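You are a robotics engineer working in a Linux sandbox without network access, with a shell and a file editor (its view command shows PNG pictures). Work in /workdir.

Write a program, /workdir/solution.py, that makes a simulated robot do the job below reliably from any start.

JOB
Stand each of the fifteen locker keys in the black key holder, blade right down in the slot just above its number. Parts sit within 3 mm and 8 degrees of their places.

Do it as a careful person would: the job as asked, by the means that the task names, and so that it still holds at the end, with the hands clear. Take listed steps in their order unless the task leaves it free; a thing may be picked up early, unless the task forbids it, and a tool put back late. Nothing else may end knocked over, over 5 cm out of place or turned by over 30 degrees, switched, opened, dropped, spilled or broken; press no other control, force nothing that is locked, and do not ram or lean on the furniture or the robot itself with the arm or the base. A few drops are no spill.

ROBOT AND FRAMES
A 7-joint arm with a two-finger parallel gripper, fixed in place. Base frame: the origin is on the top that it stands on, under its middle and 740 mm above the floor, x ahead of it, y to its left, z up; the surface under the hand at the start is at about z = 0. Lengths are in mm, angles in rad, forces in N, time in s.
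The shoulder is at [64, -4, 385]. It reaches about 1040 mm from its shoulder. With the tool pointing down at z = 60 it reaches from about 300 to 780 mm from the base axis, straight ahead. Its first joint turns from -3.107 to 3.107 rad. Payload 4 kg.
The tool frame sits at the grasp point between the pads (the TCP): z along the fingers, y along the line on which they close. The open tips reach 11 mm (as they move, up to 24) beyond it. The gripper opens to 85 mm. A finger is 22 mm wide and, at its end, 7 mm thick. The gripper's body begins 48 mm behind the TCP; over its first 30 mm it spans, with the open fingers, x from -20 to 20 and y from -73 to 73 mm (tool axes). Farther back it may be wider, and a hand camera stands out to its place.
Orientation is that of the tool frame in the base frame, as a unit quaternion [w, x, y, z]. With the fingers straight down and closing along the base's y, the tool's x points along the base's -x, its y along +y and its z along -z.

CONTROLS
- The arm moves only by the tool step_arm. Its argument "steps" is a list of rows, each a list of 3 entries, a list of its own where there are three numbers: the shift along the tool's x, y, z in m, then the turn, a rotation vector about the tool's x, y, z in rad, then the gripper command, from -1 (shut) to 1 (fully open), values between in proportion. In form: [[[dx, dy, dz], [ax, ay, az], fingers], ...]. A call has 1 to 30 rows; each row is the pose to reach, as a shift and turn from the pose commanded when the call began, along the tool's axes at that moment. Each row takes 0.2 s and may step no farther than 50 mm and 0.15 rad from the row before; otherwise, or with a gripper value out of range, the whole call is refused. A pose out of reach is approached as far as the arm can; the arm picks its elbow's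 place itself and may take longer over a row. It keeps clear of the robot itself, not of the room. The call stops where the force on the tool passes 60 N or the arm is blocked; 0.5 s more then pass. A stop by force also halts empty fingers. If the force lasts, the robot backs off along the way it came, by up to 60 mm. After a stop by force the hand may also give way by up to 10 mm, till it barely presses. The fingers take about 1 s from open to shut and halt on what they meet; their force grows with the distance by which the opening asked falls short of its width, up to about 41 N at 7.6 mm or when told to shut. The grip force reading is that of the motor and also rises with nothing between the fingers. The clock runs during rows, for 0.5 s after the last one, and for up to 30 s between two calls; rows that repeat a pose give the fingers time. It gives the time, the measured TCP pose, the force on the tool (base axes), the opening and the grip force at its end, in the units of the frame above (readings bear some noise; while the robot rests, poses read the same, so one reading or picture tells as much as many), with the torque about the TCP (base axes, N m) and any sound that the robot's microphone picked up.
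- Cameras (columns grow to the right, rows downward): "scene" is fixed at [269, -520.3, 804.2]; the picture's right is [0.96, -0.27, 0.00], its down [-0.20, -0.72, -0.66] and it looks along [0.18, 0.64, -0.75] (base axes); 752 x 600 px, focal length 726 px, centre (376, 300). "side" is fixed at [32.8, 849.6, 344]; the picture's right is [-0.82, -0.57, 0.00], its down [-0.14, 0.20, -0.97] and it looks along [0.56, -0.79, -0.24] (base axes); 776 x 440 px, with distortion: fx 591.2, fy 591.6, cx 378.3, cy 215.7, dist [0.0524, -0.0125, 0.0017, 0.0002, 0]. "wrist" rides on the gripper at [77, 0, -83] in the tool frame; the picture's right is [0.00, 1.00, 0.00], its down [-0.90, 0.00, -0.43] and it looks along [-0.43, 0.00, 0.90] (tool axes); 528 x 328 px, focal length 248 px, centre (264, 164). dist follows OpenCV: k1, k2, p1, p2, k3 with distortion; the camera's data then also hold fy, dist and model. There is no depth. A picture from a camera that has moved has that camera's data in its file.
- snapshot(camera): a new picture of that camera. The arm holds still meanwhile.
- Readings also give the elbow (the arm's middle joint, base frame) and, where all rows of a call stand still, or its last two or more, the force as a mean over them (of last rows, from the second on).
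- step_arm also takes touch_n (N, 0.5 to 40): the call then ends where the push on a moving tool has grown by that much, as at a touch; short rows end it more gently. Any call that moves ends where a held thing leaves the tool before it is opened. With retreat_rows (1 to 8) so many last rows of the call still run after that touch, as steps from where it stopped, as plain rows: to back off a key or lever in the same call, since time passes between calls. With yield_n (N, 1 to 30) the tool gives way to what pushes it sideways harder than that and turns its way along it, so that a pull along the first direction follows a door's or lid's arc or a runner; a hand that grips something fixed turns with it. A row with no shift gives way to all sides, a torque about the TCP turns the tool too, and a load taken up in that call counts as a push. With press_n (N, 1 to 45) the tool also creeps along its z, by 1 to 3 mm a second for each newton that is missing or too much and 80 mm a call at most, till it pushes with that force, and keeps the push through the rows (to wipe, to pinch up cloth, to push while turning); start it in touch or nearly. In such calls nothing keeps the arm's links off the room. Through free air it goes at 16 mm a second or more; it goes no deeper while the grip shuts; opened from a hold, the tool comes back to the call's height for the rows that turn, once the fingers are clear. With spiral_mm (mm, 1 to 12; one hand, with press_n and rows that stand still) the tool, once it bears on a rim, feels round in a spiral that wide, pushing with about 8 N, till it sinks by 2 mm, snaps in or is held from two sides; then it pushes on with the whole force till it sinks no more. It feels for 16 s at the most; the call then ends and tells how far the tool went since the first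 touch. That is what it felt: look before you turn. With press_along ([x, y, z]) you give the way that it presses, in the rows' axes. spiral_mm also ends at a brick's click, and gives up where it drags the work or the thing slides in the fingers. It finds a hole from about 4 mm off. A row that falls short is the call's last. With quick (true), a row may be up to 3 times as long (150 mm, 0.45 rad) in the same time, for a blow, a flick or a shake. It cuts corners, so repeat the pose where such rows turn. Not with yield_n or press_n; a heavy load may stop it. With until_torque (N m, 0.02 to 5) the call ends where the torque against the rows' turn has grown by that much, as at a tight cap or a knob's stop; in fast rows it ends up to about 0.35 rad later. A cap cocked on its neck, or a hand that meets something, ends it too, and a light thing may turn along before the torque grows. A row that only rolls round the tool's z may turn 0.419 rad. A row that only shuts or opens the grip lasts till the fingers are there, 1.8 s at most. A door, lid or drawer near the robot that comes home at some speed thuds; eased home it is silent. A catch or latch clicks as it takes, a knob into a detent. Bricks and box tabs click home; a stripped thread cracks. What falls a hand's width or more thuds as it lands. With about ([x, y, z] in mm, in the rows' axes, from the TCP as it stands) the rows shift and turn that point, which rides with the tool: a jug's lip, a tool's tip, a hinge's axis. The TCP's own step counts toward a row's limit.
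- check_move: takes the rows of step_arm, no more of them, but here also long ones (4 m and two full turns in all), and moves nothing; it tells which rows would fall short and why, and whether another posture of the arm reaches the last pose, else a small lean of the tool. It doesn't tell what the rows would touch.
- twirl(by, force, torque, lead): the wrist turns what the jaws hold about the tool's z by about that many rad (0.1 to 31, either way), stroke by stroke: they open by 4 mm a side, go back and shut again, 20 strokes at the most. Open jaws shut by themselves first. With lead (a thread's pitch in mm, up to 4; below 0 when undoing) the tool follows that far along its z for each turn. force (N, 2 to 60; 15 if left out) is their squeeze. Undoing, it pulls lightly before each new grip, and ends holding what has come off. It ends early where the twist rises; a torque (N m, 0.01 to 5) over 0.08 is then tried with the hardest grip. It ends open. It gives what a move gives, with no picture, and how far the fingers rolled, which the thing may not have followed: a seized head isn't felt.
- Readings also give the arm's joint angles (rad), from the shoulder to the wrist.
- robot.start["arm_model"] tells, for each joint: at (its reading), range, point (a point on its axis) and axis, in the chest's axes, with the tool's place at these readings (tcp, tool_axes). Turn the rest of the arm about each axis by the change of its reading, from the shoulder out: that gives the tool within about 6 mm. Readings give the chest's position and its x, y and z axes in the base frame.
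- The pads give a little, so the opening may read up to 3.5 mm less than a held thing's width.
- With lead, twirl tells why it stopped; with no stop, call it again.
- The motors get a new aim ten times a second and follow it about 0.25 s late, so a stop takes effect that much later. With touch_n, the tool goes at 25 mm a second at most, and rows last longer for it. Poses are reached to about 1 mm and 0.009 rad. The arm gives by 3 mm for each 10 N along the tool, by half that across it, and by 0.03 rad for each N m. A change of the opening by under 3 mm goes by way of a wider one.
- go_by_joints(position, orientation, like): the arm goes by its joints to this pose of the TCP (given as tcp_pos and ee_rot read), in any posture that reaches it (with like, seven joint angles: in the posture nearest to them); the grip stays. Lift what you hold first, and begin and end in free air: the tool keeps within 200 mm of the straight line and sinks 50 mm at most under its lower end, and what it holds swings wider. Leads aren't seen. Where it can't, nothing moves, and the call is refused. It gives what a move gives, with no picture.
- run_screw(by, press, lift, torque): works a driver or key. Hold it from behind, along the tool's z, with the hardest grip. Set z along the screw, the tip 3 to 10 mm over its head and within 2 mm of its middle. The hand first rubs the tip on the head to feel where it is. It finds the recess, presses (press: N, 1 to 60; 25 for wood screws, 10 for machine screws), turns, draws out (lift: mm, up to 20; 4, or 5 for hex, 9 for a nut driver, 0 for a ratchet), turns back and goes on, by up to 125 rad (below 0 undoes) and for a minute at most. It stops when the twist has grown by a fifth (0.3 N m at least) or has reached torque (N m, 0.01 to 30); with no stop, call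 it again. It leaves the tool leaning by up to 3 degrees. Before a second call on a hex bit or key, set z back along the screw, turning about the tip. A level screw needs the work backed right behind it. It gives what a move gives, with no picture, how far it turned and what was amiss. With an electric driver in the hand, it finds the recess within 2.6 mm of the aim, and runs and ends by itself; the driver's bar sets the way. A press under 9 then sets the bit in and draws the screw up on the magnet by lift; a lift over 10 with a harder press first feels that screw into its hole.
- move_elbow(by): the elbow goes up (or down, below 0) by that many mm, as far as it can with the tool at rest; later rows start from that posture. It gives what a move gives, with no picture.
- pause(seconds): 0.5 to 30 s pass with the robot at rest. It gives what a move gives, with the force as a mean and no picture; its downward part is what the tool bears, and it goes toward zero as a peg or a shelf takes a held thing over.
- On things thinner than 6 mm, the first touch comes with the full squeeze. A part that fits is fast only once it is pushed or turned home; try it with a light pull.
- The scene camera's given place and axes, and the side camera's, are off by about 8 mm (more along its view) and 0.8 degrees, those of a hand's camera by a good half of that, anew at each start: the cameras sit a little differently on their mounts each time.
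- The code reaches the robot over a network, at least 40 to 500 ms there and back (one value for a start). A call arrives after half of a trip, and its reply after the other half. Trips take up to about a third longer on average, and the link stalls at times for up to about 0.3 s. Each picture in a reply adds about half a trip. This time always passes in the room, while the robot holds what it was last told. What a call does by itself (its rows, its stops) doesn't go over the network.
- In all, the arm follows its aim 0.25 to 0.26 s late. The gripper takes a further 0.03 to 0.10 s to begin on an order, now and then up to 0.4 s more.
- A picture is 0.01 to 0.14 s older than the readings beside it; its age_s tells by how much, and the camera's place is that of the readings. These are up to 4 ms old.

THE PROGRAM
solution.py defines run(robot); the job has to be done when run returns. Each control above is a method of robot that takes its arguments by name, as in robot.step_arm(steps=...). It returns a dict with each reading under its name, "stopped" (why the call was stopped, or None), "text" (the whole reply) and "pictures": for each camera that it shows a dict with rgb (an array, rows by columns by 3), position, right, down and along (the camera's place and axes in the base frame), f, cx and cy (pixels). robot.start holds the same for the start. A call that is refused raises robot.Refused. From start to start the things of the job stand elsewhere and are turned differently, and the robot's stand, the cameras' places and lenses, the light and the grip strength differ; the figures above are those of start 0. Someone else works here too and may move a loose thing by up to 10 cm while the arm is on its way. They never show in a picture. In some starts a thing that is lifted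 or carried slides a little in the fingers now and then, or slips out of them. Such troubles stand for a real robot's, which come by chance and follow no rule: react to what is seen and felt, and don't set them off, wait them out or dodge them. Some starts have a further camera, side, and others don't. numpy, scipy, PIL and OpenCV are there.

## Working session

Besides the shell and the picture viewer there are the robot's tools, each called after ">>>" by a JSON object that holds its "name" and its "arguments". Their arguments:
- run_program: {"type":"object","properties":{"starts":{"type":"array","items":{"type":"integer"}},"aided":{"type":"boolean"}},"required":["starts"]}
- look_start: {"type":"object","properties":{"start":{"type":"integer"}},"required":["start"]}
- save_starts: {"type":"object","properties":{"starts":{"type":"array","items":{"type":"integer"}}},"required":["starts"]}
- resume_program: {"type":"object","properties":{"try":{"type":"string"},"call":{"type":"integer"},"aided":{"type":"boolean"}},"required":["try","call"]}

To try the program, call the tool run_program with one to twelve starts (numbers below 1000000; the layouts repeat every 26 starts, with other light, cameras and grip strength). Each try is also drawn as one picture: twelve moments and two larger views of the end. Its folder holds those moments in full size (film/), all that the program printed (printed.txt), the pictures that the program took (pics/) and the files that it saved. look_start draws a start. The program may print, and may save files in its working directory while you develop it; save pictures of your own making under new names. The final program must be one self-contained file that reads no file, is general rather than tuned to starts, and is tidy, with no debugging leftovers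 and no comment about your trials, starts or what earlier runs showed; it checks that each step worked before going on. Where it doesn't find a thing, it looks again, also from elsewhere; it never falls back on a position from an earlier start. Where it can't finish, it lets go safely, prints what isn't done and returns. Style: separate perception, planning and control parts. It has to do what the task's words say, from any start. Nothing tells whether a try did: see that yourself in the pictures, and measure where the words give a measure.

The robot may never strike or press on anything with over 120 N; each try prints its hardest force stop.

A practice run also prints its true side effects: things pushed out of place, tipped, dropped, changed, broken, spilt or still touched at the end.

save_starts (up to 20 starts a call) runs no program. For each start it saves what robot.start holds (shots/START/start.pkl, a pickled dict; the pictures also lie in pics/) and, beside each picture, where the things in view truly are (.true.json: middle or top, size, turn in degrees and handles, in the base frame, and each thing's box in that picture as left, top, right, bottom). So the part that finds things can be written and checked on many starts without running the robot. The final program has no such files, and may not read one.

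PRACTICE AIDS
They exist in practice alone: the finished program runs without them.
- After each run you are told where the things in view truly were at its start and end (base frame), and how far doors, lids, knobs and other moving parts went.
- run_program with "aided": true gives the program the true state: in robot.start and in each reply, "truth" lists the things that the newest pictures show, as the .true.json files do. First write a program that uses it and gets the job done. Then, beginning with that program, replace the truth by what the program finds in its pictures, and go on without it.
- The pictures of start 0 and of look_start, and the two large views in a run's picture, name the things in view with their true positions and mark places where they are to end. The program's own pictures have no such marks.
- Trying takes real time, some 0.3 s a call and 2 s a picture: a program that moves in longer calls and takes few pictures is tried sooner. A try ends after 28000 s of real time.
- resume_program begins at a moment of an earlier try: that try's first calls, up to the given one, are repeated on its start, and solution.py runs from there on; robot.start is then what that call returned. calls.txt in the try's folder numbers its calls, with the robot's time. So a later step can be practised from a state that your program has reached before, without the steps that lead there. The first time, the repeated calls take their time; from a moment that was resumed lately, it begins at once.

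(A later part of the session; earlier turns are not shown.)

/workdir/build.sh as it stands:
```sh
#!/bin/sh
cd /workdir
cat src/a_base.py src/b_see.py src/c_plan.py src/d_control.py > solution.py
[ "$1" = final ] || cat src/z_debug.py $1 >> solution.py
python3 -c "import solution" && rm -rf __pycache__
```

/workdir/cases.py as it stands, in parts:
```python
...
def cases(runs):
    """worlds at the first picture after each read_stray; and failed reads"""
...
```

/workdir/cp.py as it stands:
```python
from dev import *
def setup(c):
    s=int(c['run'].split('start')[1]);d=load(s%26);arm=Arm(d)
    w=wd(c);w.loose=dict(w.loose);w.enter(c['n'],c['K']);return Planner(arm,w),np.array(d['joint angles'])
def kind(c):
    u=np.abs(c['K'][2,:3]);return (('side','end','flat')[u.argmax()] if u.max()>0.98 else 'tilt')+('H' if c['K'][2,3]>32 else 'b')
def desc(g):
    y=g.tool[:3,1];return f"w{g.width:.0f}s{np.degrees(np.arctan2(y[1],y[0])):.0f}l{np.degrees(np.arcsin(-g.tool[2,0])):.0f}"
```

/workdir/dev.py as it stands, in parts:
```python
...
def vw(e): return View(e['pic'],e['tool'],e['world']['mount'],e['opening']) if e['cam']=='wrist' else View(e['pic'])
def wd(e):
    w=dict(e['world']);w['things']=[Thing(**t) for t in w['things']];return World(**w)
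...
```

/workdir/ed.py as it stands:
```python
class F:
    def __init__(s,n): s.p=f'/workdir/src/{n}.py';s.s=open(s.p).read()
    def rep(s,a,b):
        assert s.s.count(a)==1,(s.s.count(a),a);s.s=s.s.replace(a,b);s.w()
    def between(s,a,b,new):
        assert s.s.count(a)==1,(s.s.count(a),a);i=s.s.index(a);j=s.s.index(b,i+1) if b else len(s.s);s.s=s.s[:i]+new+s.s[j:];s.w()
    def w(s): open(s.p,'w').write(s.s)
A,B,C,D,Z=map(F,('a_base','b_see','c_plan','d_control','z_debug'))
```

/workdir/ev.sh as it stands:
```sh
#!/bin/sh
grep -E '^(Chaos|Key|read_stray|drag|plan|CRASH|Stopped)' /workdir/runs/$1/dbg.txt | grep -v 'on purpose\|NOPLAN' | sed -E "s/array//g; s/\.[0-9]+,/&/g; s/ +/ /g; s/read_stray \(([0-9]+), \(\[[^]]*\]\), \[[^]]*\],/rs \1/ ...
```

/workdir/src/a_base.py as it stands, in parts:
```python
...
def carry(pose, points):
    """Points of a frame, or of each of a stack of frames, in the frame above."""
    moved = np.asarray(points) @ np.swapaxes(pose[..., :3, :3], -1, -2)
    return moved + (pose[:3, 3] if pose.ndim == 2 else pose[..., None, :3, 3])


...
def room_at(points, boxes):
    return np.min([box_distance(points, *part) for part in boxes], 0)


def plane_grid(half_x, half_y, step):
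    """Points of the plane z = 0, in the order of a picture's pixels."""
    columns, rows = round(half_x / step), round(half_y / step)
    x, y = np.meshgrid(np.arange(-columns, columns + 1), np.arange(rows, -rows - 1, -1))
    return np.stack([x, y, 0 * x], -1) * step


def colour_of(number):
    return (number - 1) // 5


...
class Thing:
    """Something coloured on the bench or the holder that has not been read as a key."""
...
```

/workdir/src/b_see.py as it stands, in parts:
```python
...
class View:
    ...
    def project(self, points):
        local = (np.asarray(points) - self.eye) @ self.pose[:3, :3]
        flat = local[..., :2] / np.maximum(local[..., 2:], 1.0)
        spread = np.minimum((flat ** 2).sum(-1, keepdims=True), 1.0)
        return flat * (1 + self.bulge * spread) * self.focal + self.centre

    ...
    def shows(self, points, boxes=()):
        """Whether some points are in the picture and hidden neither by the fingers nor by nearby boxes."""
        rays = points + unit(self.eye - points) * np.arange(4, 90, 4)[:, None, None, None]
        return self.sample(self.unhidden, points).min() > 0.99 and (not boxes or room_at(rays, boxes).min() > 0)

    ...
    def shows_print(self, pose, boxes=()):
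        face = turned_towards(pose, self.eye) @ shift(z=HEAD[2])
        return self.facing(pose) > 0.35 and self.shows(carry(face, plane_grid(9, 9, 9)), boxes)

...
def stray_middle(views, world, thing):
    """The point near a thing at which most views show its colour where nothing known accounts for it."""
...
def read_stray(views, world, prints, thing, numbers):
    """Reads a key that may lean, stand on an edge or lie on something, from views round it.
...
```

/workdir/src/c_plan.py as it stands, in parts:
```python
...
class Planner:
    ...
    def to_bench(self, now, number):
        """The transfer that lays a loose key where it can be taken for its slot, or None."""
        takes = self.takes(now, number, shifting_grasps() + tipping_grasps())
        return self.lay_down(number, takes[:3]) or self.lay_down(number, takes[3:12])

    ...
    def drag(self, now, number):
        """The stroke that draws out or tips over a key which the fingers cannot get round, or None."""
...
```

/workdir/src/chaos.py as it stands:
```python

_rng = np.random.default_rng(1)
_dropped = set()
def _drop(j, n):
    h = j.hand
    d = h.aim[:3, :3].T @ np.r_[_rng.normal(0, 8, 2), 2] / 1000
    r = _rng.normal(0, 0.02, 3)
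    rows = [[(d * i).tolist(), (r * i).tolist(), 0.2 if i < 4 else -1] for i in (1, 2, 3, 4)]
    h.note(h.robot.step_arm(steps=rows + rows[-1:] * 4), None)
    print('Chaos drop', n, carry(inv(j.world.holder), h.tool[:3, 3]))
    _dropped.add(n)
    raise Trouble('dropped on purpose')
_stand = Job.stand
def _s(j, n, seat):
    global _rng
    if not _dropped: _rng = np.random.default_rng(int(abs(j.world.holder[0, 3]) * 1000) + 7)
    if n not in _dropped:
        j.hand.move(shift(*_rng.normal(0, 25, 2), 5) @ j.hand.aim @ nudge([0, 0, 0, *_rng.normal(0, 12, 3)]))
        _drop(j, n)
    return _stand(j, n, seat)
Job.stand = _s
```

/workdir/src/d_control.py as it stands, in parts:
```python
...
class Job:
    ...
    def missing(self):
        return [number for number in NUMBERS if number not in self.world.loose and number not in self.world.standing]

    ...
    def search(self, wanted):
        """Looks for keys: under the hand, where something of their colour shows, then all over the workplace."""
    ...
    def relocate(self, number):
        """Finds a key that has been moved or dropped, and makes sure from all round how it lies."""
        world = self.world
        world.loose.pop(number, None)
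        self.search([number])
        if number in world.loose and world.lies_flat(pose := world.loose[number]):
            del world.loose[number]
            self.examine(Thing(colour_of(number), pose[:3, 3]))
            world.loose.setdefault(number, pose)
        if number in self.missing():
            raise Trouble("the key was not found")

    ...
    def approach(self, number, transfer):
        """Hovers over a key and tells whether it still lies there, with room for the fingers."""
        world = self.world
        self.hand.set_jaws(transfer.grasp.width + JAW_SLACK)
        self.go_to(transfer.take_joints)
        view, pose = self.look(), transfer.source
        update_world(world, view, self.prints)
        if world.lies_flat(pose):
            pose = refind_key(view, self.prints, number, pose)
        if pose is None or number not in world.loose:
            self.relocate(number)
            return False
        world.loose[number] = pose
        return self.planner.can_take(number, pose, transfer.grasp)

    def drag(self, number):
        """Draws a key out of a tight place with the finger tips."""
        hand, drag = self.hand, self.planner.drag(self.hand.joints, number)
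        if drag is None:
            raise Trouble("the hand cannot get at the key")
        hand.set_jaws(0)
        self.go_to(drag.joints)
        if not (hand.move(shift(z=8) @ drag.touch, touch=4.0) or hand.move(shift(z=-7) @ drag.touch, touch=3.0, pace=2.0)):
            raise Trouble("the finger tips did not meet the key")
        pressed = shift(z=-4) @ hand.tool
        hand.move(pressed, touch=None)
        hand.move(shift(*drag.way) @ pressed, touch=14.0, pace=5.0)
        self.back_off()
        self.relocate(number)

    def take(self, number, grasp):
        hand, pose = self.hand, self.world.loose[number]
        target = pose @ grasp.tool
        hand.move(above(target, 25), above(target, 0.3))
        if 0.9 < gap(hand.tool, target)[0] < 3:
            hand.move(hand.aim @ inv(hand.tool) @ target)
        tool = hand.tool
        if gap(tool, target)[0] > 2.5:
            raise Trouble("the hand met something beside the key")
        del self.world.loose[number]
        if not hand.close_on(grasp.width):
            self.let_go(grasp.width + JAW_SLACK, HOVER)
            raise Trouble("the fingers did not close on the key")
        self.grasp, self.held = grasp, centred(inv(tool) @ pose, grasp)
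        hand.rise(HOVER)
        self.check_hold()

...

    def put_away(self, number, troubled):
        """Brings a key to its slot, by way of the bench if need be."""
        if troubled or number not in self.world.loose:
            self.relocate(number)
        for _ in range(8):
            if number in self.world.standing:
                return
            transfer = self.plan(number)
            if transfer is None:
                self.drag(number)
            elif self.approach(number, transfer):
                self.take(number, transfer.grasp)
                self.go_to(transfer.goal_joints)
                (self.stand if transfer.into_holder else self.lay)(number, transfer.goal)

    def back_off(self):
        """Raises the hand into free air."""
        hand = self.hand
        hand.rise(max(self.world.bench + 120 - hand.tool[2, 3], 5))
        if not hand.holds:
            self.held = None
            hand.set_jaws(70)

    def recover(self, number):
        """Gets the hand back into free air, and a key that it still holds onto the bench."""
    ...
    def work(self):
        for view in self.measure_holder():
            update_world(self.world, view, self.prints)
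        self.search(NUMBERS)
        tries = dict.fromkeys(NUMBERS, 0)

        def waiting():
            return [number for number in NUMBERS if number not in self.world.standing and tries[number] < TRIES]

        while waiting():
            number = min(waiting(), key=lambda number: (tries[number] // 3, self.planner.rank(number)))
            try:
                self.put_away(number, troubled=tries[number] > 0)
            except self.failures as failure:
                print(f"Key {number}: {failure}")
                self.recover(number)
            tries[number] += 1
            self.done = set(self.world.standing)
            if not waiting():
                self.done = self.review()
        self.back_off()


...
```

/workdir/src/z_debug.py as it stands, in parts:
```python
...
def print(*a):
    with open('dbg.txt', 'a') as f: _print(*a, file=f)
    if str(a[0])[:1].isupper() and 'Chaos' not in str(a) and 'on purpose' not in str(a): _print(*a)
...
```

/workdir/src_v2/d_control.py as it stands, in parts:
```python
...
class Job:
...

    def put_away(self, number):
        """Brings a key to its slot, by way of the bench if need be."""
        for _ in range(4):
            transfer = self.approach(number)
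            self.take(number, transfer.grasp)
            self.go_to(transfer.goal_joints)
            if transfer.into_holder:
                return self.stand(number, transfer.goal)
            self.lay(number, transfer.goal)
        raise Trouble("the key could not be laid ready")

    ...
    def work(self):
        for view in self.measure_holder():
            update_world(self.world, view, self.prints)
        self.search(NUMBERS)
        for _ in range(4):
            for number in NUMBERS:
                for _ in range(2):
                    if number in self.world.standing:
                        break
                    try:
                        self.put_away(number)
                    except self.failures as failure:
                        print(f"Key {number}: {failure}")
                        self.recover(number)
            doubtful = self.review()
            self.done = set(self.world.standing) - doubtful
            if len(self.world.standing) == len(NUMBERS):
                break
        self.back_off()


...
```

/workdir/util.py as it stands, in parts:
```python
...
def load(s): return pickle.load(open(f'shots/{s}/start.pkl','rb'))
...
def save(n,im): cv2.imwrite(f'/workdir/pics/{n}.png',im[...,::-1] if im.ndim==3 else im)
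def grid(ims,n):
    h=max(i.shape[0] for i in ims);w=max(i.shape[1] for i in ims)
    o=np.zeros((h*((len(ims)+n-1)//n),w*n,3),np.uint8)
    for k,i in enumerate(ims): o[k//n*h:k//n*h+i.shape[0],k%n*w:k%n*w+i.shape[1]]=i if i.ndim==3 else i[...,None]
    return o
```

>>> {"name": "run_program", "arguments": {"starts": [1,33,34,38], "aided": true}}

```text
start 1: the program ran to its end; ended at 208 s after 99 calls; force stops 0; side effects: none; picture: runs/013_start1/film.png
truly, at the start (base frame, mm): locker one key middle [285.0, 77.0, 6.0], turned -151.0 degrees; locker two key middle [574.0, 380.0, 6.0], turned -89.0 degrees; locker three key middle [684.0, 341.0, 6.0], turned -130.0 degrees; locker four key middle [522.0, 249.0, 6.0], turned 149.0 degrees; locker five key middle [349.0, 3.0, 6.0], turned -129.0 degrees; locker six key middle [546.0, -174.0, 6.0], turned -153.0 degrees; locker seven key middle [875.0, 237.0, 6.0], turned -151.0 degrees; locker eight key middle [504.0, -78.0, 6.0], turned -139.0 degrees; locker nine key middle [739.0, 59.0, 6.0], turned -148.0 degrees; locker ten key middle [421.0, -134.0, 6.0], turned -158.0 degrees; locker eleven key middle [371.0, 108.0, 6.0], turned -39.0 degrees; locker twelve key middle [807.0, 173.0, 6.0], turned -167.0 degrees; locker thirteen key middle [358.0, -165.0, 6.0], turned -127.0 degrees; locker fourteen key middle [443.0, 177.0, 6.0], turned 139.0 degrees; locker fifteen key middle [713.0, 258.0, 6.0], turned -169.0 degrees
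truly, at the end (base frame, mm): locker one key middle [285.0, 77.0, 6.0], turned -151.0 degrees; locker two key middle [574.0, 380.0, 6.0], turned -89.0 degrees; locker three key middle [684.0, 341.0, 6.0], turned -130.0 degrees; locker four key middle [636.0, -106.0, 6.0], turned 85.0 degrees; locker five key middle [349.0, 3.0, 6.0], turned -129.0 degrees; locker six key middle [546.0, -174.0, 6.0], turned -153.0 degrees; locker seven key middle [875.0, 237.0, 6.0], turned -151.0 degrees; locker eight key middle [504.0, -78.0, 6.0], turned -139.0 degrees; locker nine key middle [739.0, 59.0, 6.0], turned -148.0 degrees; locker ten key middle [421.0, -134.0, 6.0], turned -158.0 degrees; locker eleven key middle [371.0, 108.0, 6.0], turned -39.0 degrees; locker twelve key middle [807.0, 173.0, 6.0], turned -167.0 degrees; locker thirteen key middle [358.0, -165.0, 6.0], turned -127.0 degrees; locker fourteen key middle [443.0, 177.0, 6.0], turned 139.0 degrees; locker fifteen key middle [713.0, 258.0, 6.0], turned -169.0 degrees; cable guard middle [280.0, -266.0, 20.0], turned -135.0 degrees
CRASH Traceback (most recent call last):
  File "solution.py", line 1693, in run
    try: _run(_Robot(robot))
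         ~~~~^^^^^^^^^^^^^^^
  File "solution.py", line 1628, in run
    job.work()
    ~~~~~~~~^^
  File "solution.py", line 1614, in work
    self.put_away(number, troubled=tries[number] > 0)
    ~~~~~~~~~~~~~^^^^^^^^^^^^^^^^^^^^^^^^^^^^^^^^^^^^
  File "solution.py", line 1544, in put_away
    transfer = self.plan(number)
  File "solution.py", line 1668, in g
    r = f(*a, **k); print(name, show(r, *a, **k)); return r
  File "solution.py", line 1437, in plan
    return self.planner.to_holder(self.hand.joints, number) or self.planner.to_bench(self.hand.joints, number)
           ~~~~~~~~~~~~~~~~~~~~~~^^^^^^^^^^^^^^^^^^^^^^^^^^
  File "solution.py", line 1053, in to_holder
    for grasp, source, take_joints, take_cost in self.takes(now, number, standing_grasps()):
                                                 ~~~~~~~~~~^^^^^^^^^^^^^^^^^^^^^^^^^^^^^^^^
  File "solution.py", line 1039, in takes
    pose, obstacles, takes = self.world.loose[number], self.world.obstacles(without=number), []
                             ~~~~~~~~~~~~~~~~^^^^^^^^
KeyError: 4

real 215.0910816192627 cpu 21.223137623

start 33: the program ran to its end; ended at 1215 s after 701 calls; force stops 0; side effects: none; picture: runs/013_start33/film.png
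truly, at the start (base frame, mm): locker one key middle [279.0, -211.0, 6.0], turned -152.0 degrees; locker two key middle [783.0, -221.0, 6.0], turned 174.0 degrees; locker three key middle [639.0, -204.0, 6.0], turned -158.0 degrees; locker four key middle [510.0, -138.0, 6.0], turned 97.0 degrees; locker five key middle [269.0, -315.0, 6.0], turned 151.0 degrees; locker six key middle [299.0, -493.0, 6.0], turned -168.0 degrees; locker seven key middle [804.0, -351.0, 6.0], turned 165.0 degrees; locker eight key middle [261.0, -407.0, 6.0], turned 169.0 degrees; locker nine key middle [675.0, -511.0, 6.0], turned -130.0 degrees; locker ten key middle [185.0, -309.0, 6.0], turned -170.0 degrees; locker eleven key middle [376.0, -172.0, 6.0], turned -113.0 degrees; locker twelve key middle [776.0, -440.0, 6.0], turned 173.0 degrees; locker thirteen key middle [152.0, -223.0, 6.0], turned 177.0 degrees; locker fourteen key middle [523.0, -196.0, 6.0], turned 75.0 degrees; locker fifteen key middle [657.0, -418.0, 6.0], turned 171.0 degrees; cable guard middle [10.0, -386.0, 20.0], turned -180.0 degrees
truly, at the end (base frame, mm): locker one key middle [574.0, -401.0, 35.0], turned -1.0 degrees; locker two key middle [522.0, -401.0, 35.0], turned -180.0 degrees; locker three key middle [470.0, -401.0, 35.0], turned -180.0 degrees; locker four key middle [418.0, -401.0, 35.0], turned 179.0 degrees; locker five key middle [367.0, -401.0, 35.0], turned 0.0 degrees; locker six key middle [543.0, -381.0, 46.0], turned -78.0 degrees; locker seven key middle [804.0, -351.0, 6.0], turned 165.0 degrees; locker eight key middle [470.0, -345.0, 35.0], turned 180.0 degrees; locker nine key middle [438.0, -93.0, 6.0], turned -121.0 degrees; locker ten key middle [185.0, -309.0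, 6.0], turned -170.0 degrees; locker eleven key middle [376.0, -172.0, 6.0], turned -113.0 degrees; locker twelve key middle [776.0, -440.0, 6.0], turned 173.0 degrees; locker thirteen key middle [152.0, -223.0, 6.0], turned 177.0 degrees; locker fourteen key middle [523.0, -196.0, 6.0], turned 75.0 degrees; locker fifteen key middle [657.0, -418.0, 6.0], turned 171.0 degrees; brass bush middle [50.0, -206.0, 14.0], turned 180.0 degrees
Key 8: the fingers did not close on the key
Key 6: the key was not found
Key 6: the key was not found
CRASH Traceback (most recent call last):
  File "solution.py", line 1693, in run
    try: _run(_Robot(robot))
         ~~~~^^^^^^^^^^^^^^^
  File "solution.py", line 1628, in run
    job.work()
    ~~~~~~~~^^
  File "solution.py", line 1614, in work
    self.put_away(number, troubled=tries[number] > 0)
    ~~~~~~~~~~~~~^^^^^^^^^^^^^^^^^^^^^^^^^^^^^^^^^^^^
  File "solution.py", line 1544, in put_away
    transfer = self.plan(number)
  File "solution.py", line 1668, in g
    r = f(*a, **k); print(name, show(r, *a, **k)); return r
  File "solution.py", line 1437, in plan
    return self.planner.to_holder(self.hand.joints, number) or self.planner.to_bench(self.hand.joints, number)
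           ~~~~~~~~~~~~~~~~~~~~~~^^^^^^^^^^^^^^^^^^^^^^^^^^
  File "solution.py", line 1053, in to_holder
    for grasp, source, take_joints, take_cost in self.takes(now, number, standing_grasps()):
                                                 ~~~~~~~~~~^^^^^^^^^^^^^^^^^^^^^^^^^^^^^^^^
  File "solution.py", line 1039, in takes
    pose, obstacles, takes = self.world.loose[number], self.world.obstacles(without=number), []
                             ~~~~~~~~~~~~~~~~^^^^^^^^
KeyError: 9

real 1314.409243106842 cpu 120.588890368

start 34: the program ran to its end; ended at 1266 s after 720 calls; force stops 0; side effects: none; picture: runs/013_start34/film.png
truly, at the start (base frame, mm): locker one key middle [198.0, 248.0, 6.0], turned -69.0 degrees; locker two key middle [139.0, 651.0, 6.0], turned -54.0 degrees; locker three key middle [237.0, 692.0, 6.0], turned -46.0 degrees; locker four key middle [144.0, 509.0, 6.0], turned -177.0 degrees; locker five key middle [325.0, 268.0, 6.0], turned -119.0 degrees; locker six key middle [412.0, 289.0, 6.0], turned -97.0 degrees; locker seven key middle [516.0, 711.0, 6.0], turned -99.0 degrees; locker eight key middle [434.0, 180.0, 6.0], turned -87.0 degrees; locker nine key middle [514.0, 604.0, 6.0], turned -48.0 degrees; locker ten key middle [326.0, 192.0, 6.0], turned -69.0 degrees; locker eleven key middle [187.0, 364.0, 6.0], turned 0.0 degrees; locker twelve key middle [452.0, 776.0, 6.0], turned -66.0 degrees; locker thirteen key middle [198.0, 179.0, 6.0], turned -95.0 degrees; locker fourteen key middle [205.0, 505.0, 6.0], turned -165.0 degrees; locker fifteen key middle [404.0, 652.0, 6.0], turned -103.0 degrees; cable guard middle [386.0, 10.0, 20.0], turned -90.0 degrees
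truly, at the end (base frame, mm): locker one key middle [401.0, 575.0, 35.0], turned -90.0 degrees; locker two key middle [401.0, 523.0, 35.0], turned 90.0 degrees; locker three key middle [401.0, 470.0, 35.0], turned 91.0 degrees; locker four key middle [401.0, 419.0, 35.0], turned 91.0 degrees; locker five key middle [401.0, 366.0, 35.0], turned -90.0 degrees; locker six key middle [345.0, 575.0, 35.0], turned 89.0 degrees; locker seven key middle [506.0, 346.0, 6.0], turned 32.0 degrees; locker eight key middle [434.0, 180.0, 6.0], turned -87.0 degrees; locker nine key middle [344.0, 418.0, 35.0], turned 91.0 degrees; locker ten key middle [345.0, 366.0, 35.0], turned -90.0 degrees; locker eleven key middle [187.0, 364.0, 6.0], turned 0.0 degrees; locker twelve key middle [452.0, 776.0, 6.0], turned -66.0 degrees; locker thirteen key middle [198.0, 179.0, 6.0], turned -95.0 degrees; locker fourteen key middle [205.0, 505.0, 6.0], turned -165.0 degrees; locker fifteen key middle [404.0, 652.0, 6.0], turned -103.0 degrees; cable guard middle [386.0, 10.0, 20.0], turned -90.0 degrees
Key 7: the key slipped out of the fingers
CRASH Traceback (most recent call last):
  File "solution.py", line 1693, in run
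    try: _run(_Robot(robot))
         ~~~~^^^^^^^^^^^^^^^
  File "solution.py", line 1628, in run
    job.work()
    ~~~~~~~~^^
  File "solution.py", line 1614, in work
    self.put_away(number, troubled=tries[number] > 0)
    ~~~~~~~~~~~~~^^^^^^^^^^^^^^^^^^^^^^^^^^^^^^^^^^^^
  File "solution.py", line 1544, in put_away
    transfer = self.plan(number)
  File "solution.py", line 1668, in g
    r = f(*a, **k); print(name, show(r, *a, **k)); return r
  File "solution.py", line 1437, in plan
    return self.planner.to_holder(self.hand.joints, number) or self.planner.to_bench(self.hand.joints, number)
           ~~~~~~~~~~~~~~~~~~~~~~^^^^^^^^^^^^^^^^^^^^^^^^^^
  File "solution.py", line 1053, in to_holder
    for grasp, source, take_joints, take_cost in self.takes(now, number, standing_grasps()):
                                                 ~~~~~~~~~~^^^^^^^^^^^^^^^^^^^^^^^^^^^^^^^^
  File "solution.py", line 1039, in takes
    pose, obstacles, takes = self.world.loose[number], self.world.obstacles(without=number), []
                             ~~~~~~~~~~~~~~~~^^^^^^^^
KeyError: 7

real 1365.5186352729797 cpu 106.038077618

start 38: the program ran to its end; ended at 573 s after 283 calls; force stops 0; side effects: none; picture: runs/013_start38/film.png
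truly, at the start (base frame, mm): locker one key middle [177.0, -421.0, 6.0], turned -107.0 degrees; locker two key middle [160.0, 50.0, 6.0], turned -83.0 degrees; locker three key middle [153.0, -15.0, 6.0], turned -69.0 degrees; locker four key middle [140.0, -231.0, 6.0], turned 167.0 degrees; locker five key middle [273.0, -420.0, 6.0], turned -126.0 degrees; locker six key middle [419.0, -415.0, 6.0], turned -88.0 degrees; locker seven key middle [459.0, 46.0, 6.0], turned -92.0 degrees; locker eight key middle [418.0, -486.0, 6.0], turned -117.0 degrees; locker nine key middle [510.0, -65.0, 6.0], turned -53.0 degrees; locker ten key middle [308.0, -492.0, 6.0], turned -95.0 degrees; locker eleven key middle [181.0, -337.0, 6.0], turned 21.0 degrees; locker twelve key middle [252.0, 48.0, 6.0], turned -109.0 degrees; locker thirteen key middle [221.0, -547.0, 6.0], turned -118.0 degrees; locker fourteen key middle [194.0, -134.0, 6.0], turned -179.0 degrees; locker fifteen key middle [355.0, -29.0, 6.0], turned -68.0 degrees
truly, at the end (base frame, mm): locker one key middle [401.0, -126.0, 35.0], turned -90.0 degrees; locker two key middle [160.0, 50.0, 6.0], turned -83.0 degrees; locker three key middle [530.0, -393.0, 6.0], turned -95.0 degrees; locker four key middle [401.0, -282.0, 35.0], turned -90.0 degrees; locker five key middle [401.0, -334.0, 35.0], turned 90.0 degrees; locker six key middle [419.0, -415.0, 6.0], turned -88.0 degrees; locker seven key middle [459.0, 46.0, 6.0], turned -92.0 degrees; locker eight key middle [418.0, -486.0, 6.0], turned -117.0 degrees; locker nine key middle [520.0, -62.0, 6.0], turned -58.0 degrees; locker ten key middle [308.0, -492.0, 6.0], turned -95.0 degrees; locker eleven key middle [181.0, -337.0, 6.0],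 turned 21.0 degrees; locker twelve key middle [252.0, 48.0, 6.0], turned -109.0 degrees; locker thirteen key middle [221.0, -547.0, 6.0], turned -118.0 degrees; locker fourteen key middle [194.0, -134.0, 6.0], turned -179.0 degrees; locker fifteen key middle [355.0, -29.0, 6.0], turned -68.0 degrees; cable guard middle [386.0, -690.0, 20.0], turned -90.0 degrees
CRASH Traceback (most recent call last):
  File "solution.py", line 1693, in run
    try: _run(_Robot(robot))
         ~~~~^^^^^^^^^^^^^^^
  File "solution.py", line 1628, in run
    job.work()
    ~~~~~~~~^^
  File "solution.py", line 1614, in work
    self.put_away(number, troubled=tries[number] > 0)
    ~~~~~~~~~~~~~^^^^^^^^^^^^^^^^^^^^^^^^^^^^^^^^^^^^
  File "solution.py", line 1544, in put_away
    transfer = self.plan(number)
  File "solution.py", line 1668, in g
    r = f(*a, **k); print(name, show(r, *a, **k)); return r
  File "solution.py", line 1437, in plan
    return self.planner.to_holder(self.hand.joints, number) or self.planner.to_bench(self.hand.joints, number)
           ~~~~~~~~~~~~~~~~~~~~~~^^^^^^^^^^^^^^^^^^^^^^^^^^
  File "solution.py", line 1053, in to_holder
    for grasp, source, take_joints, take_cost in self.takes(now, number, standing_grasps()):
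                                                 ~~~~~~~~~~^^^^^^^^^^^^^^^^^^^^^^^^^^^^^^^^
  File "solution.py", line 1039, in takes
    pose, obstacles, takes = self.world.loose[number], self.world.obstacles(without=number), []
                             ~~~~~~~~~~~~~~~~^^^^^^^^
KeyError: 3

real 606.3791608810425 cpu 43.781071671
```

```bash
cd /workdir && python3 - <<'E'
from ed import *
D.rep('''        if troubled or number not in self.world.loose:
            self.relocate(number)
        for _ in range(8):
''','''        for _ in range(8):
            if number not in self.world.loose and number not in self.world.standing:
                self.relocate(number)
''')
D.rep('''if number not in self.world.loose and number not in self.world.standing:
                self.reloc''','''if number in self.missing():
                self.reloc''')
D.rep('def put_away(self, number, troubled):','def put_away(self, number):')
D.rep('self.put_away(number, troubled=tries[number] > 0)','self.put_away(number)')
D.rep('''                self.recover(number)
''','''                self.recover(number)
                self.world.loose.pop(number, None)
''')
D.rep('''        world.loose.pop(number, None)
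        self.search([number])''','''        self.search([number])''')
D.rep('''            self.relocate(number)
            return False''','''            world.loose.pop(number, None)
            return False''')
D.rep('''        self.back_off()
        self.relocate(number)
''','''        del self.world.loose[number]
        self.back_off()
''')
E
./ev.sh 013_start33 | grep -A12 'Chaos drop 6'; for s in 1 34 38; do ./ev.sh 013_start$s | grep -B3 CRASH; done;  python3 - <<'E'
from cases import *
g,b=cases(['013_start33']);pickle.dump((g,b),open('c3.pkl','wb'))
def crop(e,p,t):
    v=vw(e);x,y=v.project(p);im=cv2.getRectSubPix(np.array(e['pic']['rgb']),(110,90),(int(x),int(y)));im=cv2.resize(im,None,fx=2,fy=2,interpolation=cv2.INTER_CUBIC);cv2.putText(im,t,(5,15),0,.5,(0,255,0),1);return im
c=[c for c in b if c['nv']>=8][0];ims=[crop(e,c['place'],f"{c['pic']} {c['nums']}") for e in c['views']];save('a',grid(ims,5))
print(stray_middle([vw(e) for e in c['views']],wd(c['views'][-1]),Thing(1,c['place'])),[t for t in c['views'][0]['truth'] if 'six' in t['name']])
E
```

```text
Chaos drop 6 -82 -8.76 103
rs 5 None
rs 9 None
Key 6: the key was not found
rs 5 None
rs 9 None
Key 6: the key was not found
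plan KEY 9 bench w28 spin-0 lean-24
plan KEY 9 holder w28 spin-0 lean32
Chaos drop 9 71 -10 104
rs 5 None
rs 9 9 12 35 13 up -1. -0.02 0.02
plan KEY 9 bench w30 spin90 lean-90
Chaos drop 4 53 67 105
rs 5 4 44 209 -18 up 1. 0. 0.03
plan KEY 4 bench w12 spin121 lean-0
CRASH Traceback most recent call last:
Chaos drop 7 57 -37 105
rs 5 7 -73 -13 14 up -0. -1. 0.
plan KEY 7 bench w12 spin-90 lean-0
CRASH Traceback most recent call last:
Chaos drop 3 9.04 109 108
rs 5 3 -2.48 69 13 up 1. 0. 0.02
plan KEY 3 bench w12 spin-15 lean-0
CRASH Traceback most recent call last:
[ 544.26 -393.28   51.54] [{'name': 'locker six key', 'centre': [543.0, -381.0, 46.0], 'size': [28.0, 12.0, 54.0], 'yaw': -78.0, 'tilt': 90, 'foot_top_z': [32.0, 60.0]}]
```

View /workdir/pics/a.png

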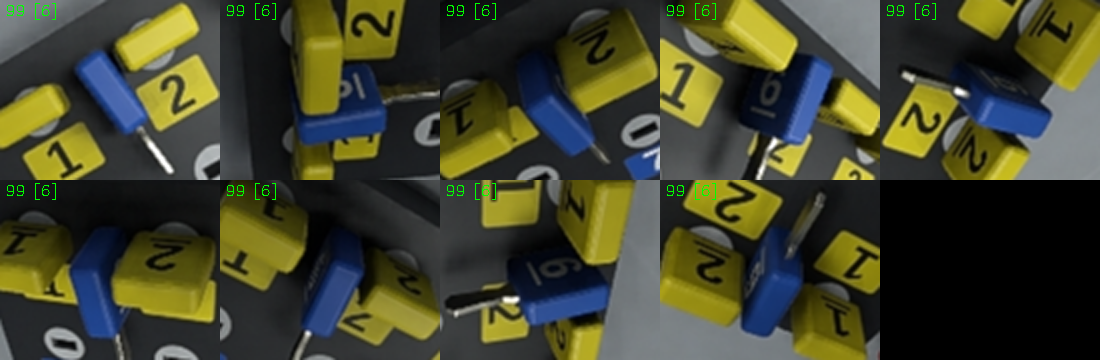

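```bash
cd /workdir && python3 - <<'E'
from ed import *
B.rep('plane_grid(9, 9, 9)), boxes)','plane_grid(7, 7, 7)), boxes)')
B.rep('room_at(rays, boxes).min() > 0)','room_at(rays, boxes).min() > -1.5)')
E
export OMP_NUM_THREADS=1; python3 - <<'E'
from cp import *
b=pickle.load(open('c3.pkl','rb'))[1]+[c for c in pickle.load(open('c.pkl','rb'))[1] if c['nv']>=5]
for c in b:
    w=wd(c['views'][-1]);r=read_stray([vw(e) for e in c['views']],w,c['prints'],Thing(colour_of(c['nums'][0]),c['place']),c['nums'])
    if r:
        t=[t for e in c['views'] for t in e['truth'] if t['name']==f'locker {N[r[0]-1]} key'][0]
        P,q=setup(dict(run=c['run'],world=c['views'][-1]['world'],n=r[0],K=r[1]));p=P.to_bench(q,r[0])
        print(c['run'],c['nv'],r[0],carry(r[1],np.array([0,-12.,0]))-t['centre'],r[1][2,:3],p and desc(p.grasp), p is None and P.drag(q,r[0]).way)
    else: print(c['run'],c['nv'],None)
E
./build.sh src/chaos.py
```

```text
013_start33 5 None
013_start33 9 None
013_start33 5 None
013_start33 9 None
013_start33 5 None
011_start0 5 None
011_start3 5 None
011_start30 5 None
011_start30 8 None
011_start30 7 None
011_start30 7 None
011_start30 5 None
011_start32 5 None
011_start32 5 None
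011_start32 5 None
011_start32 5 None
011_start32 8 None
```

>>> {"name": "run_program", "arguments": {"starts": [1,33,34,38], "aided": true}}

```text
start 1: the program ran to its end; ended at 2589 s after 1312 calls; force stops 0; side effects: none; picture: runs/014_start1/film.png
truly, at the start (base frame, mm): locker one key middle [285.0, 77.0, 6.0], turned -151.0 degrees; locker two key middle [574.0, 380.0, 6.0], turned -89.0 degrees; locker three key middle [684.0, 341.0, 6.0], turned -130.0 degrees; locker four key middle [522.0, 249.0, 6.0], turned 149.0 degrees; locker five key middle [349.0, 3.0, 6.0], turned -129.0 degrees; locker six key middle [546.0, -174.0, 6.0], turned -153.0 degrees; locker seven key middle [875.0, 237.0, 6.0], turned -151.0 degrees; locker eight key middle [504.0, -78.0, 6.0], turned -139.0 degrees; locker nine key middle [739.0, 59.0, 6.0], turned -148.0 degrees; locker ten key middle [421.0, -134.0, 6.0], turned -158.0 degrees; locker eleven key middle [371.0, 108.0, 6.0], turned -39.0 degrees; locker twelve key middle [807.0, 173.0, 6.0], turned -167.0 degrees; locker thirteen key middle [358.0, -165.0, 6.0], turned -127.0 degrees; locker fourteen key middle [443.0, 177.0, 6.0], turned 139.0 degrees; locker fifteen key middle [713.0, 258.0, 6.0], turned -169.0 degrees
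truly, at the end (base frame, mm): locker one key middle [689.0, 123.0, 35.0], turned 45.0 degrees; locker two key middle [653.0, 86.0, 35.0], turned 49.0 degrees; locker three key middle [616.0, 48.0, 35.0], turned 46.0 degrees; locker four key middle [579.0, 12.0, 35.0], turned 40.0 degrees; locker five key middle [543.0, -25.0, 35.0], turned 45.0 degrees; locker six key middle [650.0, 162.0, 35.0], turned 45.0 degrees; locker seven key middle [613.0, 125.0, 35.0], turned 43.0 degrees; locker eight key middle [576.0, 89.0, 35.0], turned 44.0 degrees; locker nine key middle [540.0, 52.0, 35.0], turned -133.0 degrees; locker ten key middle [503.0, 15.0, 35.0], turned 45.0 degrees; locker eleven key middle [611.0, 202.0, 35.0], turned 45.0 degrees; locker twelve key middle [573.0, 165.0, 35.0], turned 45.0 degrees; locker thirteen key middle [537.0, 128.0, 35.0], turned -135.0 degrees; locker fourteen key middle [500.0, 91.0, 35.0], turned -135.0 degrees; locker fifteen key middle [464.0, 55.0, 35.0], turned -135.0 degrees
Key 2: the key slipped out of the fingers
Key 14: the key slipped out of the fingers
Key 13: the key slipped out of the fingers
All keys stand in their slots.
real 2555.221525669098 cpu 176.757055923

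start 33: the program ran to its end; ended at 2109 s after 1213 calls; force stops 0; side effects: none; picture: runs/014_start33/film.png
truly, at the start (base frame, mm): locker one key middle [279.0, -211.0, 6.0], turned -152.0 degrees; locker two key middle [783.0, -221.0, 6.0], turned 174.0 degrees; locker three key middle [639.0, -204.0, 6.0], turned -158.0 degrees; locker four key middle [510.0, -138.0, 6.0], turned 97.0 degrees; locker five key middle [269.0, -315.0, 6.0], turned 151.0 degrees; locker six key middle [299.0, -493.0, 6.0], turned -168.0 degrees; locker seven key middle [804.0, -351.0, 6.0], turned 165.0 degrees; locker eight key middle [261.0, -407.0, 6.0], turned 169.0 degrees; locker nine key middle [675.0, -511.0, 6.0], turned -130.0 degrees; locker ten key middle [185.0, -309.0, 6.0], turned -170.0 degrees; locker eleven key middle [376.0, -172.0, 6.0], turned -113.0 degrees; locker twelve key middle [776.0, -440.0, 6.0], turned 173.0 degrees; locker thirteen key middle [152.0, -223.0, 6.0], turned 177.0 degrees; locker fourteen key middle [523.0, -196.0, 6.0], turned 75.0 degrees; locker fifteen key middle [657.0, -418.0, 6.0], turned 171.0 degrees; cable guard middle [10.0, -386.0, 20.0], turned -180.0 degrees
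truly, at the end (base frame, mm): locker one key middle [574.0, -401.0, 35.0], turned 1.0 degrees; locker two key middle [522.0, -401.0, 35.0], turned 1.0 degrees; locker three key middle [470.0, -401.0, 35.0], turned -2.0 degrees; locker four key middle [418.0, -401.0, 35.0], turned 180.0 degrees; locker five key middle [366.0, -401.0, 35.0], turned -180.0 degrees; locker six key middle [574.0, -345.0, 35.0], turned -179.0 degrees; locker seven key middle [522.0, -345.0, 35.0], turned 0.0 degrees; locker eight key middle [470.0, -345.0, 35.0], turned -178.0 degrees; locker nine key middle [418.0, -345.0, 35.0], turned 0.0 degrees; locker ten key middle [366.0, -345.0, 35.0], turned 0.0 degrees; locker eleven key middle [574.0, -289.0, 35.0], turned 180.0 degrees; locker twelve key middle [522.0, -289.0, 35.0], turned 180.0 degrees; locker thirteen key middle [470.0, -289.0, 35.0], turned -180.0 degrees; locker fourteen key middle [418.0, -289.0, 35.0], turned -180.0 degrees; locker fifteen key middle [366.0, -289.0, 35.0], turned 0.0 degrees; brass bush middle [50.0, -206.0, 14.0], turned 180.0 degrees
All keys stand in their slots.
real 2150.4545431137085 cpu 166.825598958

start 34: the program ran to its end; ended at 3251 s after 1200 calls; force stops 0; side effects: none; picture: runs/014_start34/film.png
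truly, at the start (base frame, mm): locker one key middle [198.0, 248.0, 6.0], turned -69.0 degrees; locker two key middle [139.0, 651.0, 6.0], turned -54.0 degrees; locker three key middle [237.0, 692.0, 6.0], turned -46.0 degrees; locker four key middle [144.0, 509.0, 6.0], turned -177.0 degrees; locker five key middle [325.0, 268.0, 6.0], turned -119.0 degrees; locker six key middle [412.0, 289.0, 6.0], turned -97.0 degrees; locker seven key middle [516.0, 711.0, 6.0], turned -99.0 degrees; locker eight key middle [434.0, 180.0, 6.0], turned -87.0 degrees; locker nine key middle [514.0, 604.0, 6.0], turned -48.0 degrees; locker ten key middle [326.0, 192.0, 6.0], turned -69.0 degrees; locker eleven key middle [187.0, 364.0, 6.0], turned 0.0 degrees; locker twelve key middle [452.0, 776.0, 6.0], turned -66.0 degrees; locker thirteen key middle [198.0, 179.0, 6.0], turned -95.0 degrees; locker fourteen key middle [205.0, 505.0, 6.0], turned -165.0 degrees; locker fifteen key middle [404.0, 652.0, 6.0], turned -103.0 degrees; cable guard middle [386.0, 10.0, 20.0], turned -90.0 degrees
truly, at the end (base frame, mm): locker one key middle [374.0, 639.0, 14.0], turned -68.0 degrees; locker two key middle [375.0, 732.0, 6.0], turned 69.0 degrees; locker three key middle [401.0, 470.0, 35.0], turned 94.0 degrees; locker four key middle [401.0, 419.0, 35.0], turned 90.0 degrees; locker five key middle [401.0, 366.0, 35.0], turned 89.0 degrees; locker six key middle [345.0, 575.0, 35.0], turned 91.0 degrees; locker seven key middle [345.0, 523.0, 35.0], turned -90.0 degrees; locker eight key middle [415.0, 524.0, 38.0], turned -4.0 degrees; locker nine key middle [345.0, 418.0, 35.0], turned -90.0 degrees; locker ten key middle [345.0, 367.0, 35.0], turned -90.0 degrees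; locker eleven key middle [187.0, 364.0, 6.0], turned 0.0 degrees; locker twelve key middle [452.0, 776.0, 6.0], turned -66.0 degrees; locker thirteen key middle [198.0, 179.0, 6.0], turned -95.0 degrees; locker fourteen key middle [205.0, 505.0, 6.0], turned -165.0 degrees; locker fifteen key middle [288.0, 367.0, 35.0], turned -90.0 degrees
Key 5: the key slipped out of the fingers
Key 1: the key was not found
Key 1: the key was not found
Key 2: the key slipped out of the fingers
Key 2: it found no way there; nothing moved
Key 7: the key slipped out of the fingers
Key 8: the key was not found
Key 8: the key was not found
Key 14: there is no free way for the arm
Key 14: the key was not found
Key 14: the key was not found
Key 11: there is no free way for the arm
Key 11: the key was not found
Key 11: the key was not found
Key 13: there is no free way for the arm
Key 13: the key was not found
Key 13: the key was not found
Key 12: there is no free way for the arm
Key 12: the key was not found
Key 12: the key was not found
Key 1: the key was not found
Key 1: the key was not found
Key 1: the key was not found
Key 8: the key was not found
Key 8: the key was not found
Key 8: the key was not found
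Key 11: the key was not found
Key 11: the key was not found
Key 11: the key was not found
Key 12: the key was not found
Key 12: the key was not found
Key 12: the key was not found
Key 13: the key was not found
Key 13: the key was not found
Key 13: the key was not found
Key 14: the key was not found
Key 14: the key was not found
Key 14: the key was not found
Key 2: there is no free way for the arm
Key 2: the key was not found
Key 2: the key was not found
Key 1: the key was not found
Key 1: the key was not found
Key 2: the key was not found
Key 2: the key was not found
Key 8: the key was not found
Key 8: the key was not found
Key 11: the key was not found
Key 11: the key was not found
Key 12: the key was not found
Key 12: the key was not found
Key 13: the key was not found
Key 13: the key was not found
Key 14: the key was not found
Key 14: the key was not found
Not done: keys [1, 2, 3, 4, 5, 6, 7, 8, 9, 10, 11, 12, 13, 14, 15] were not seen to stand in their slots.
real 4292.113679885864 cpu 1544.495167144

start 38: the program ran to its end; ended at 2566 s after 1241 calls; force stops 0; side effects: pressed on wally- with the arm or base; picture: runs/014_start38/film.png
truly, at the start (base frame, mm): locker one key middle [177.0, -421.0, 6.0], turned -107.0 degrees; locker two key middle [160.0, 50.0, 6.0], turned -83.0 degrees; locker three key middle [153.0, -15.0, 6.0], turned -69.0 degrees; locker four key middle [140.0, -231.0, 6.0], turned 167.0 degrees; locker five key middle [273.0, -420.0, 6.0], turned -126.0 degrees; locker six key middle [419.0, -415.0, 6.0], turned -88.0 degrees; locker seven key middle [459.0, 46.0, 6.0], turned -92.0 degrees; locker eight key middle [418.0, -486.0, 6.0], turned -117.0 degrees; locker nine key middle [510.0, -65.0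, 6.0], turned -53.0 degrees; locker ten key middle [308.0, -492.0, 6.0], turned -95.0 degrees; locker eleven key middle [181.0, -337.0, 6.0], turned 21.0 degrees; locker twelve key middle [252.0, 48.0, 6.0], turned -109.0 degrees; locker thirteen key middle [221.0, -547.0, 6.0], turned -118.0 degrees; locker fourteen key middle [194.0, -134.0, 6.0], turned -179.0 degrees; locker fifteen key middle [355.0, -29.0, 6.0], turned -68.0 degrees
truly, at the end (base frame, mm): locker one key middle [401.0, -126.0, 35.0], turned 90.0 degrees; locker two key middle [401.0, -178.0, 35.0], turned -90.0 degrees; locker three key middle [401.0, -230.0, 35.0], turned 89.0 degrees; locker four key middle [401.0, -282.0, 35.0], turned -90.0 degrees; locker five key middle [401.0, -334.0, 35.0], turned 91.0 degrees; locker six key middle [345.0, -126.0, 35.0], turned -90.0 degrees; locker seven key middle [345.0, -178.0, 35.0], turned 90.0 degrees; locker eight key middle [345.0, -230.0, 35.0], turned -90.0 degrees; locker nine key middle [345.0, -282.0, 35.0], turned -94.0 degrees; locker ten key middle [345.0, -334.0, 35.0], turned -91.0 degrees; locker eleven key middle [289.0, -126.0, 35.0], turned 90.0 degrees; locker twelve key middle [289.0, -178.0, 35.0], turned 90.0 degrees; locker thirteen key middle [289.0, -230.0, 35.0], turned -90.0 degrees; locker fourteen key middle [289.0, -282.0, 35.0], turned -90.0 degrees; locker fifteen key middle [289.0, -334.0, 35.0], turned 90.0 degrees
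All keys stand in their slots.
real 2536.312566757202 cpu 159.992633885
```

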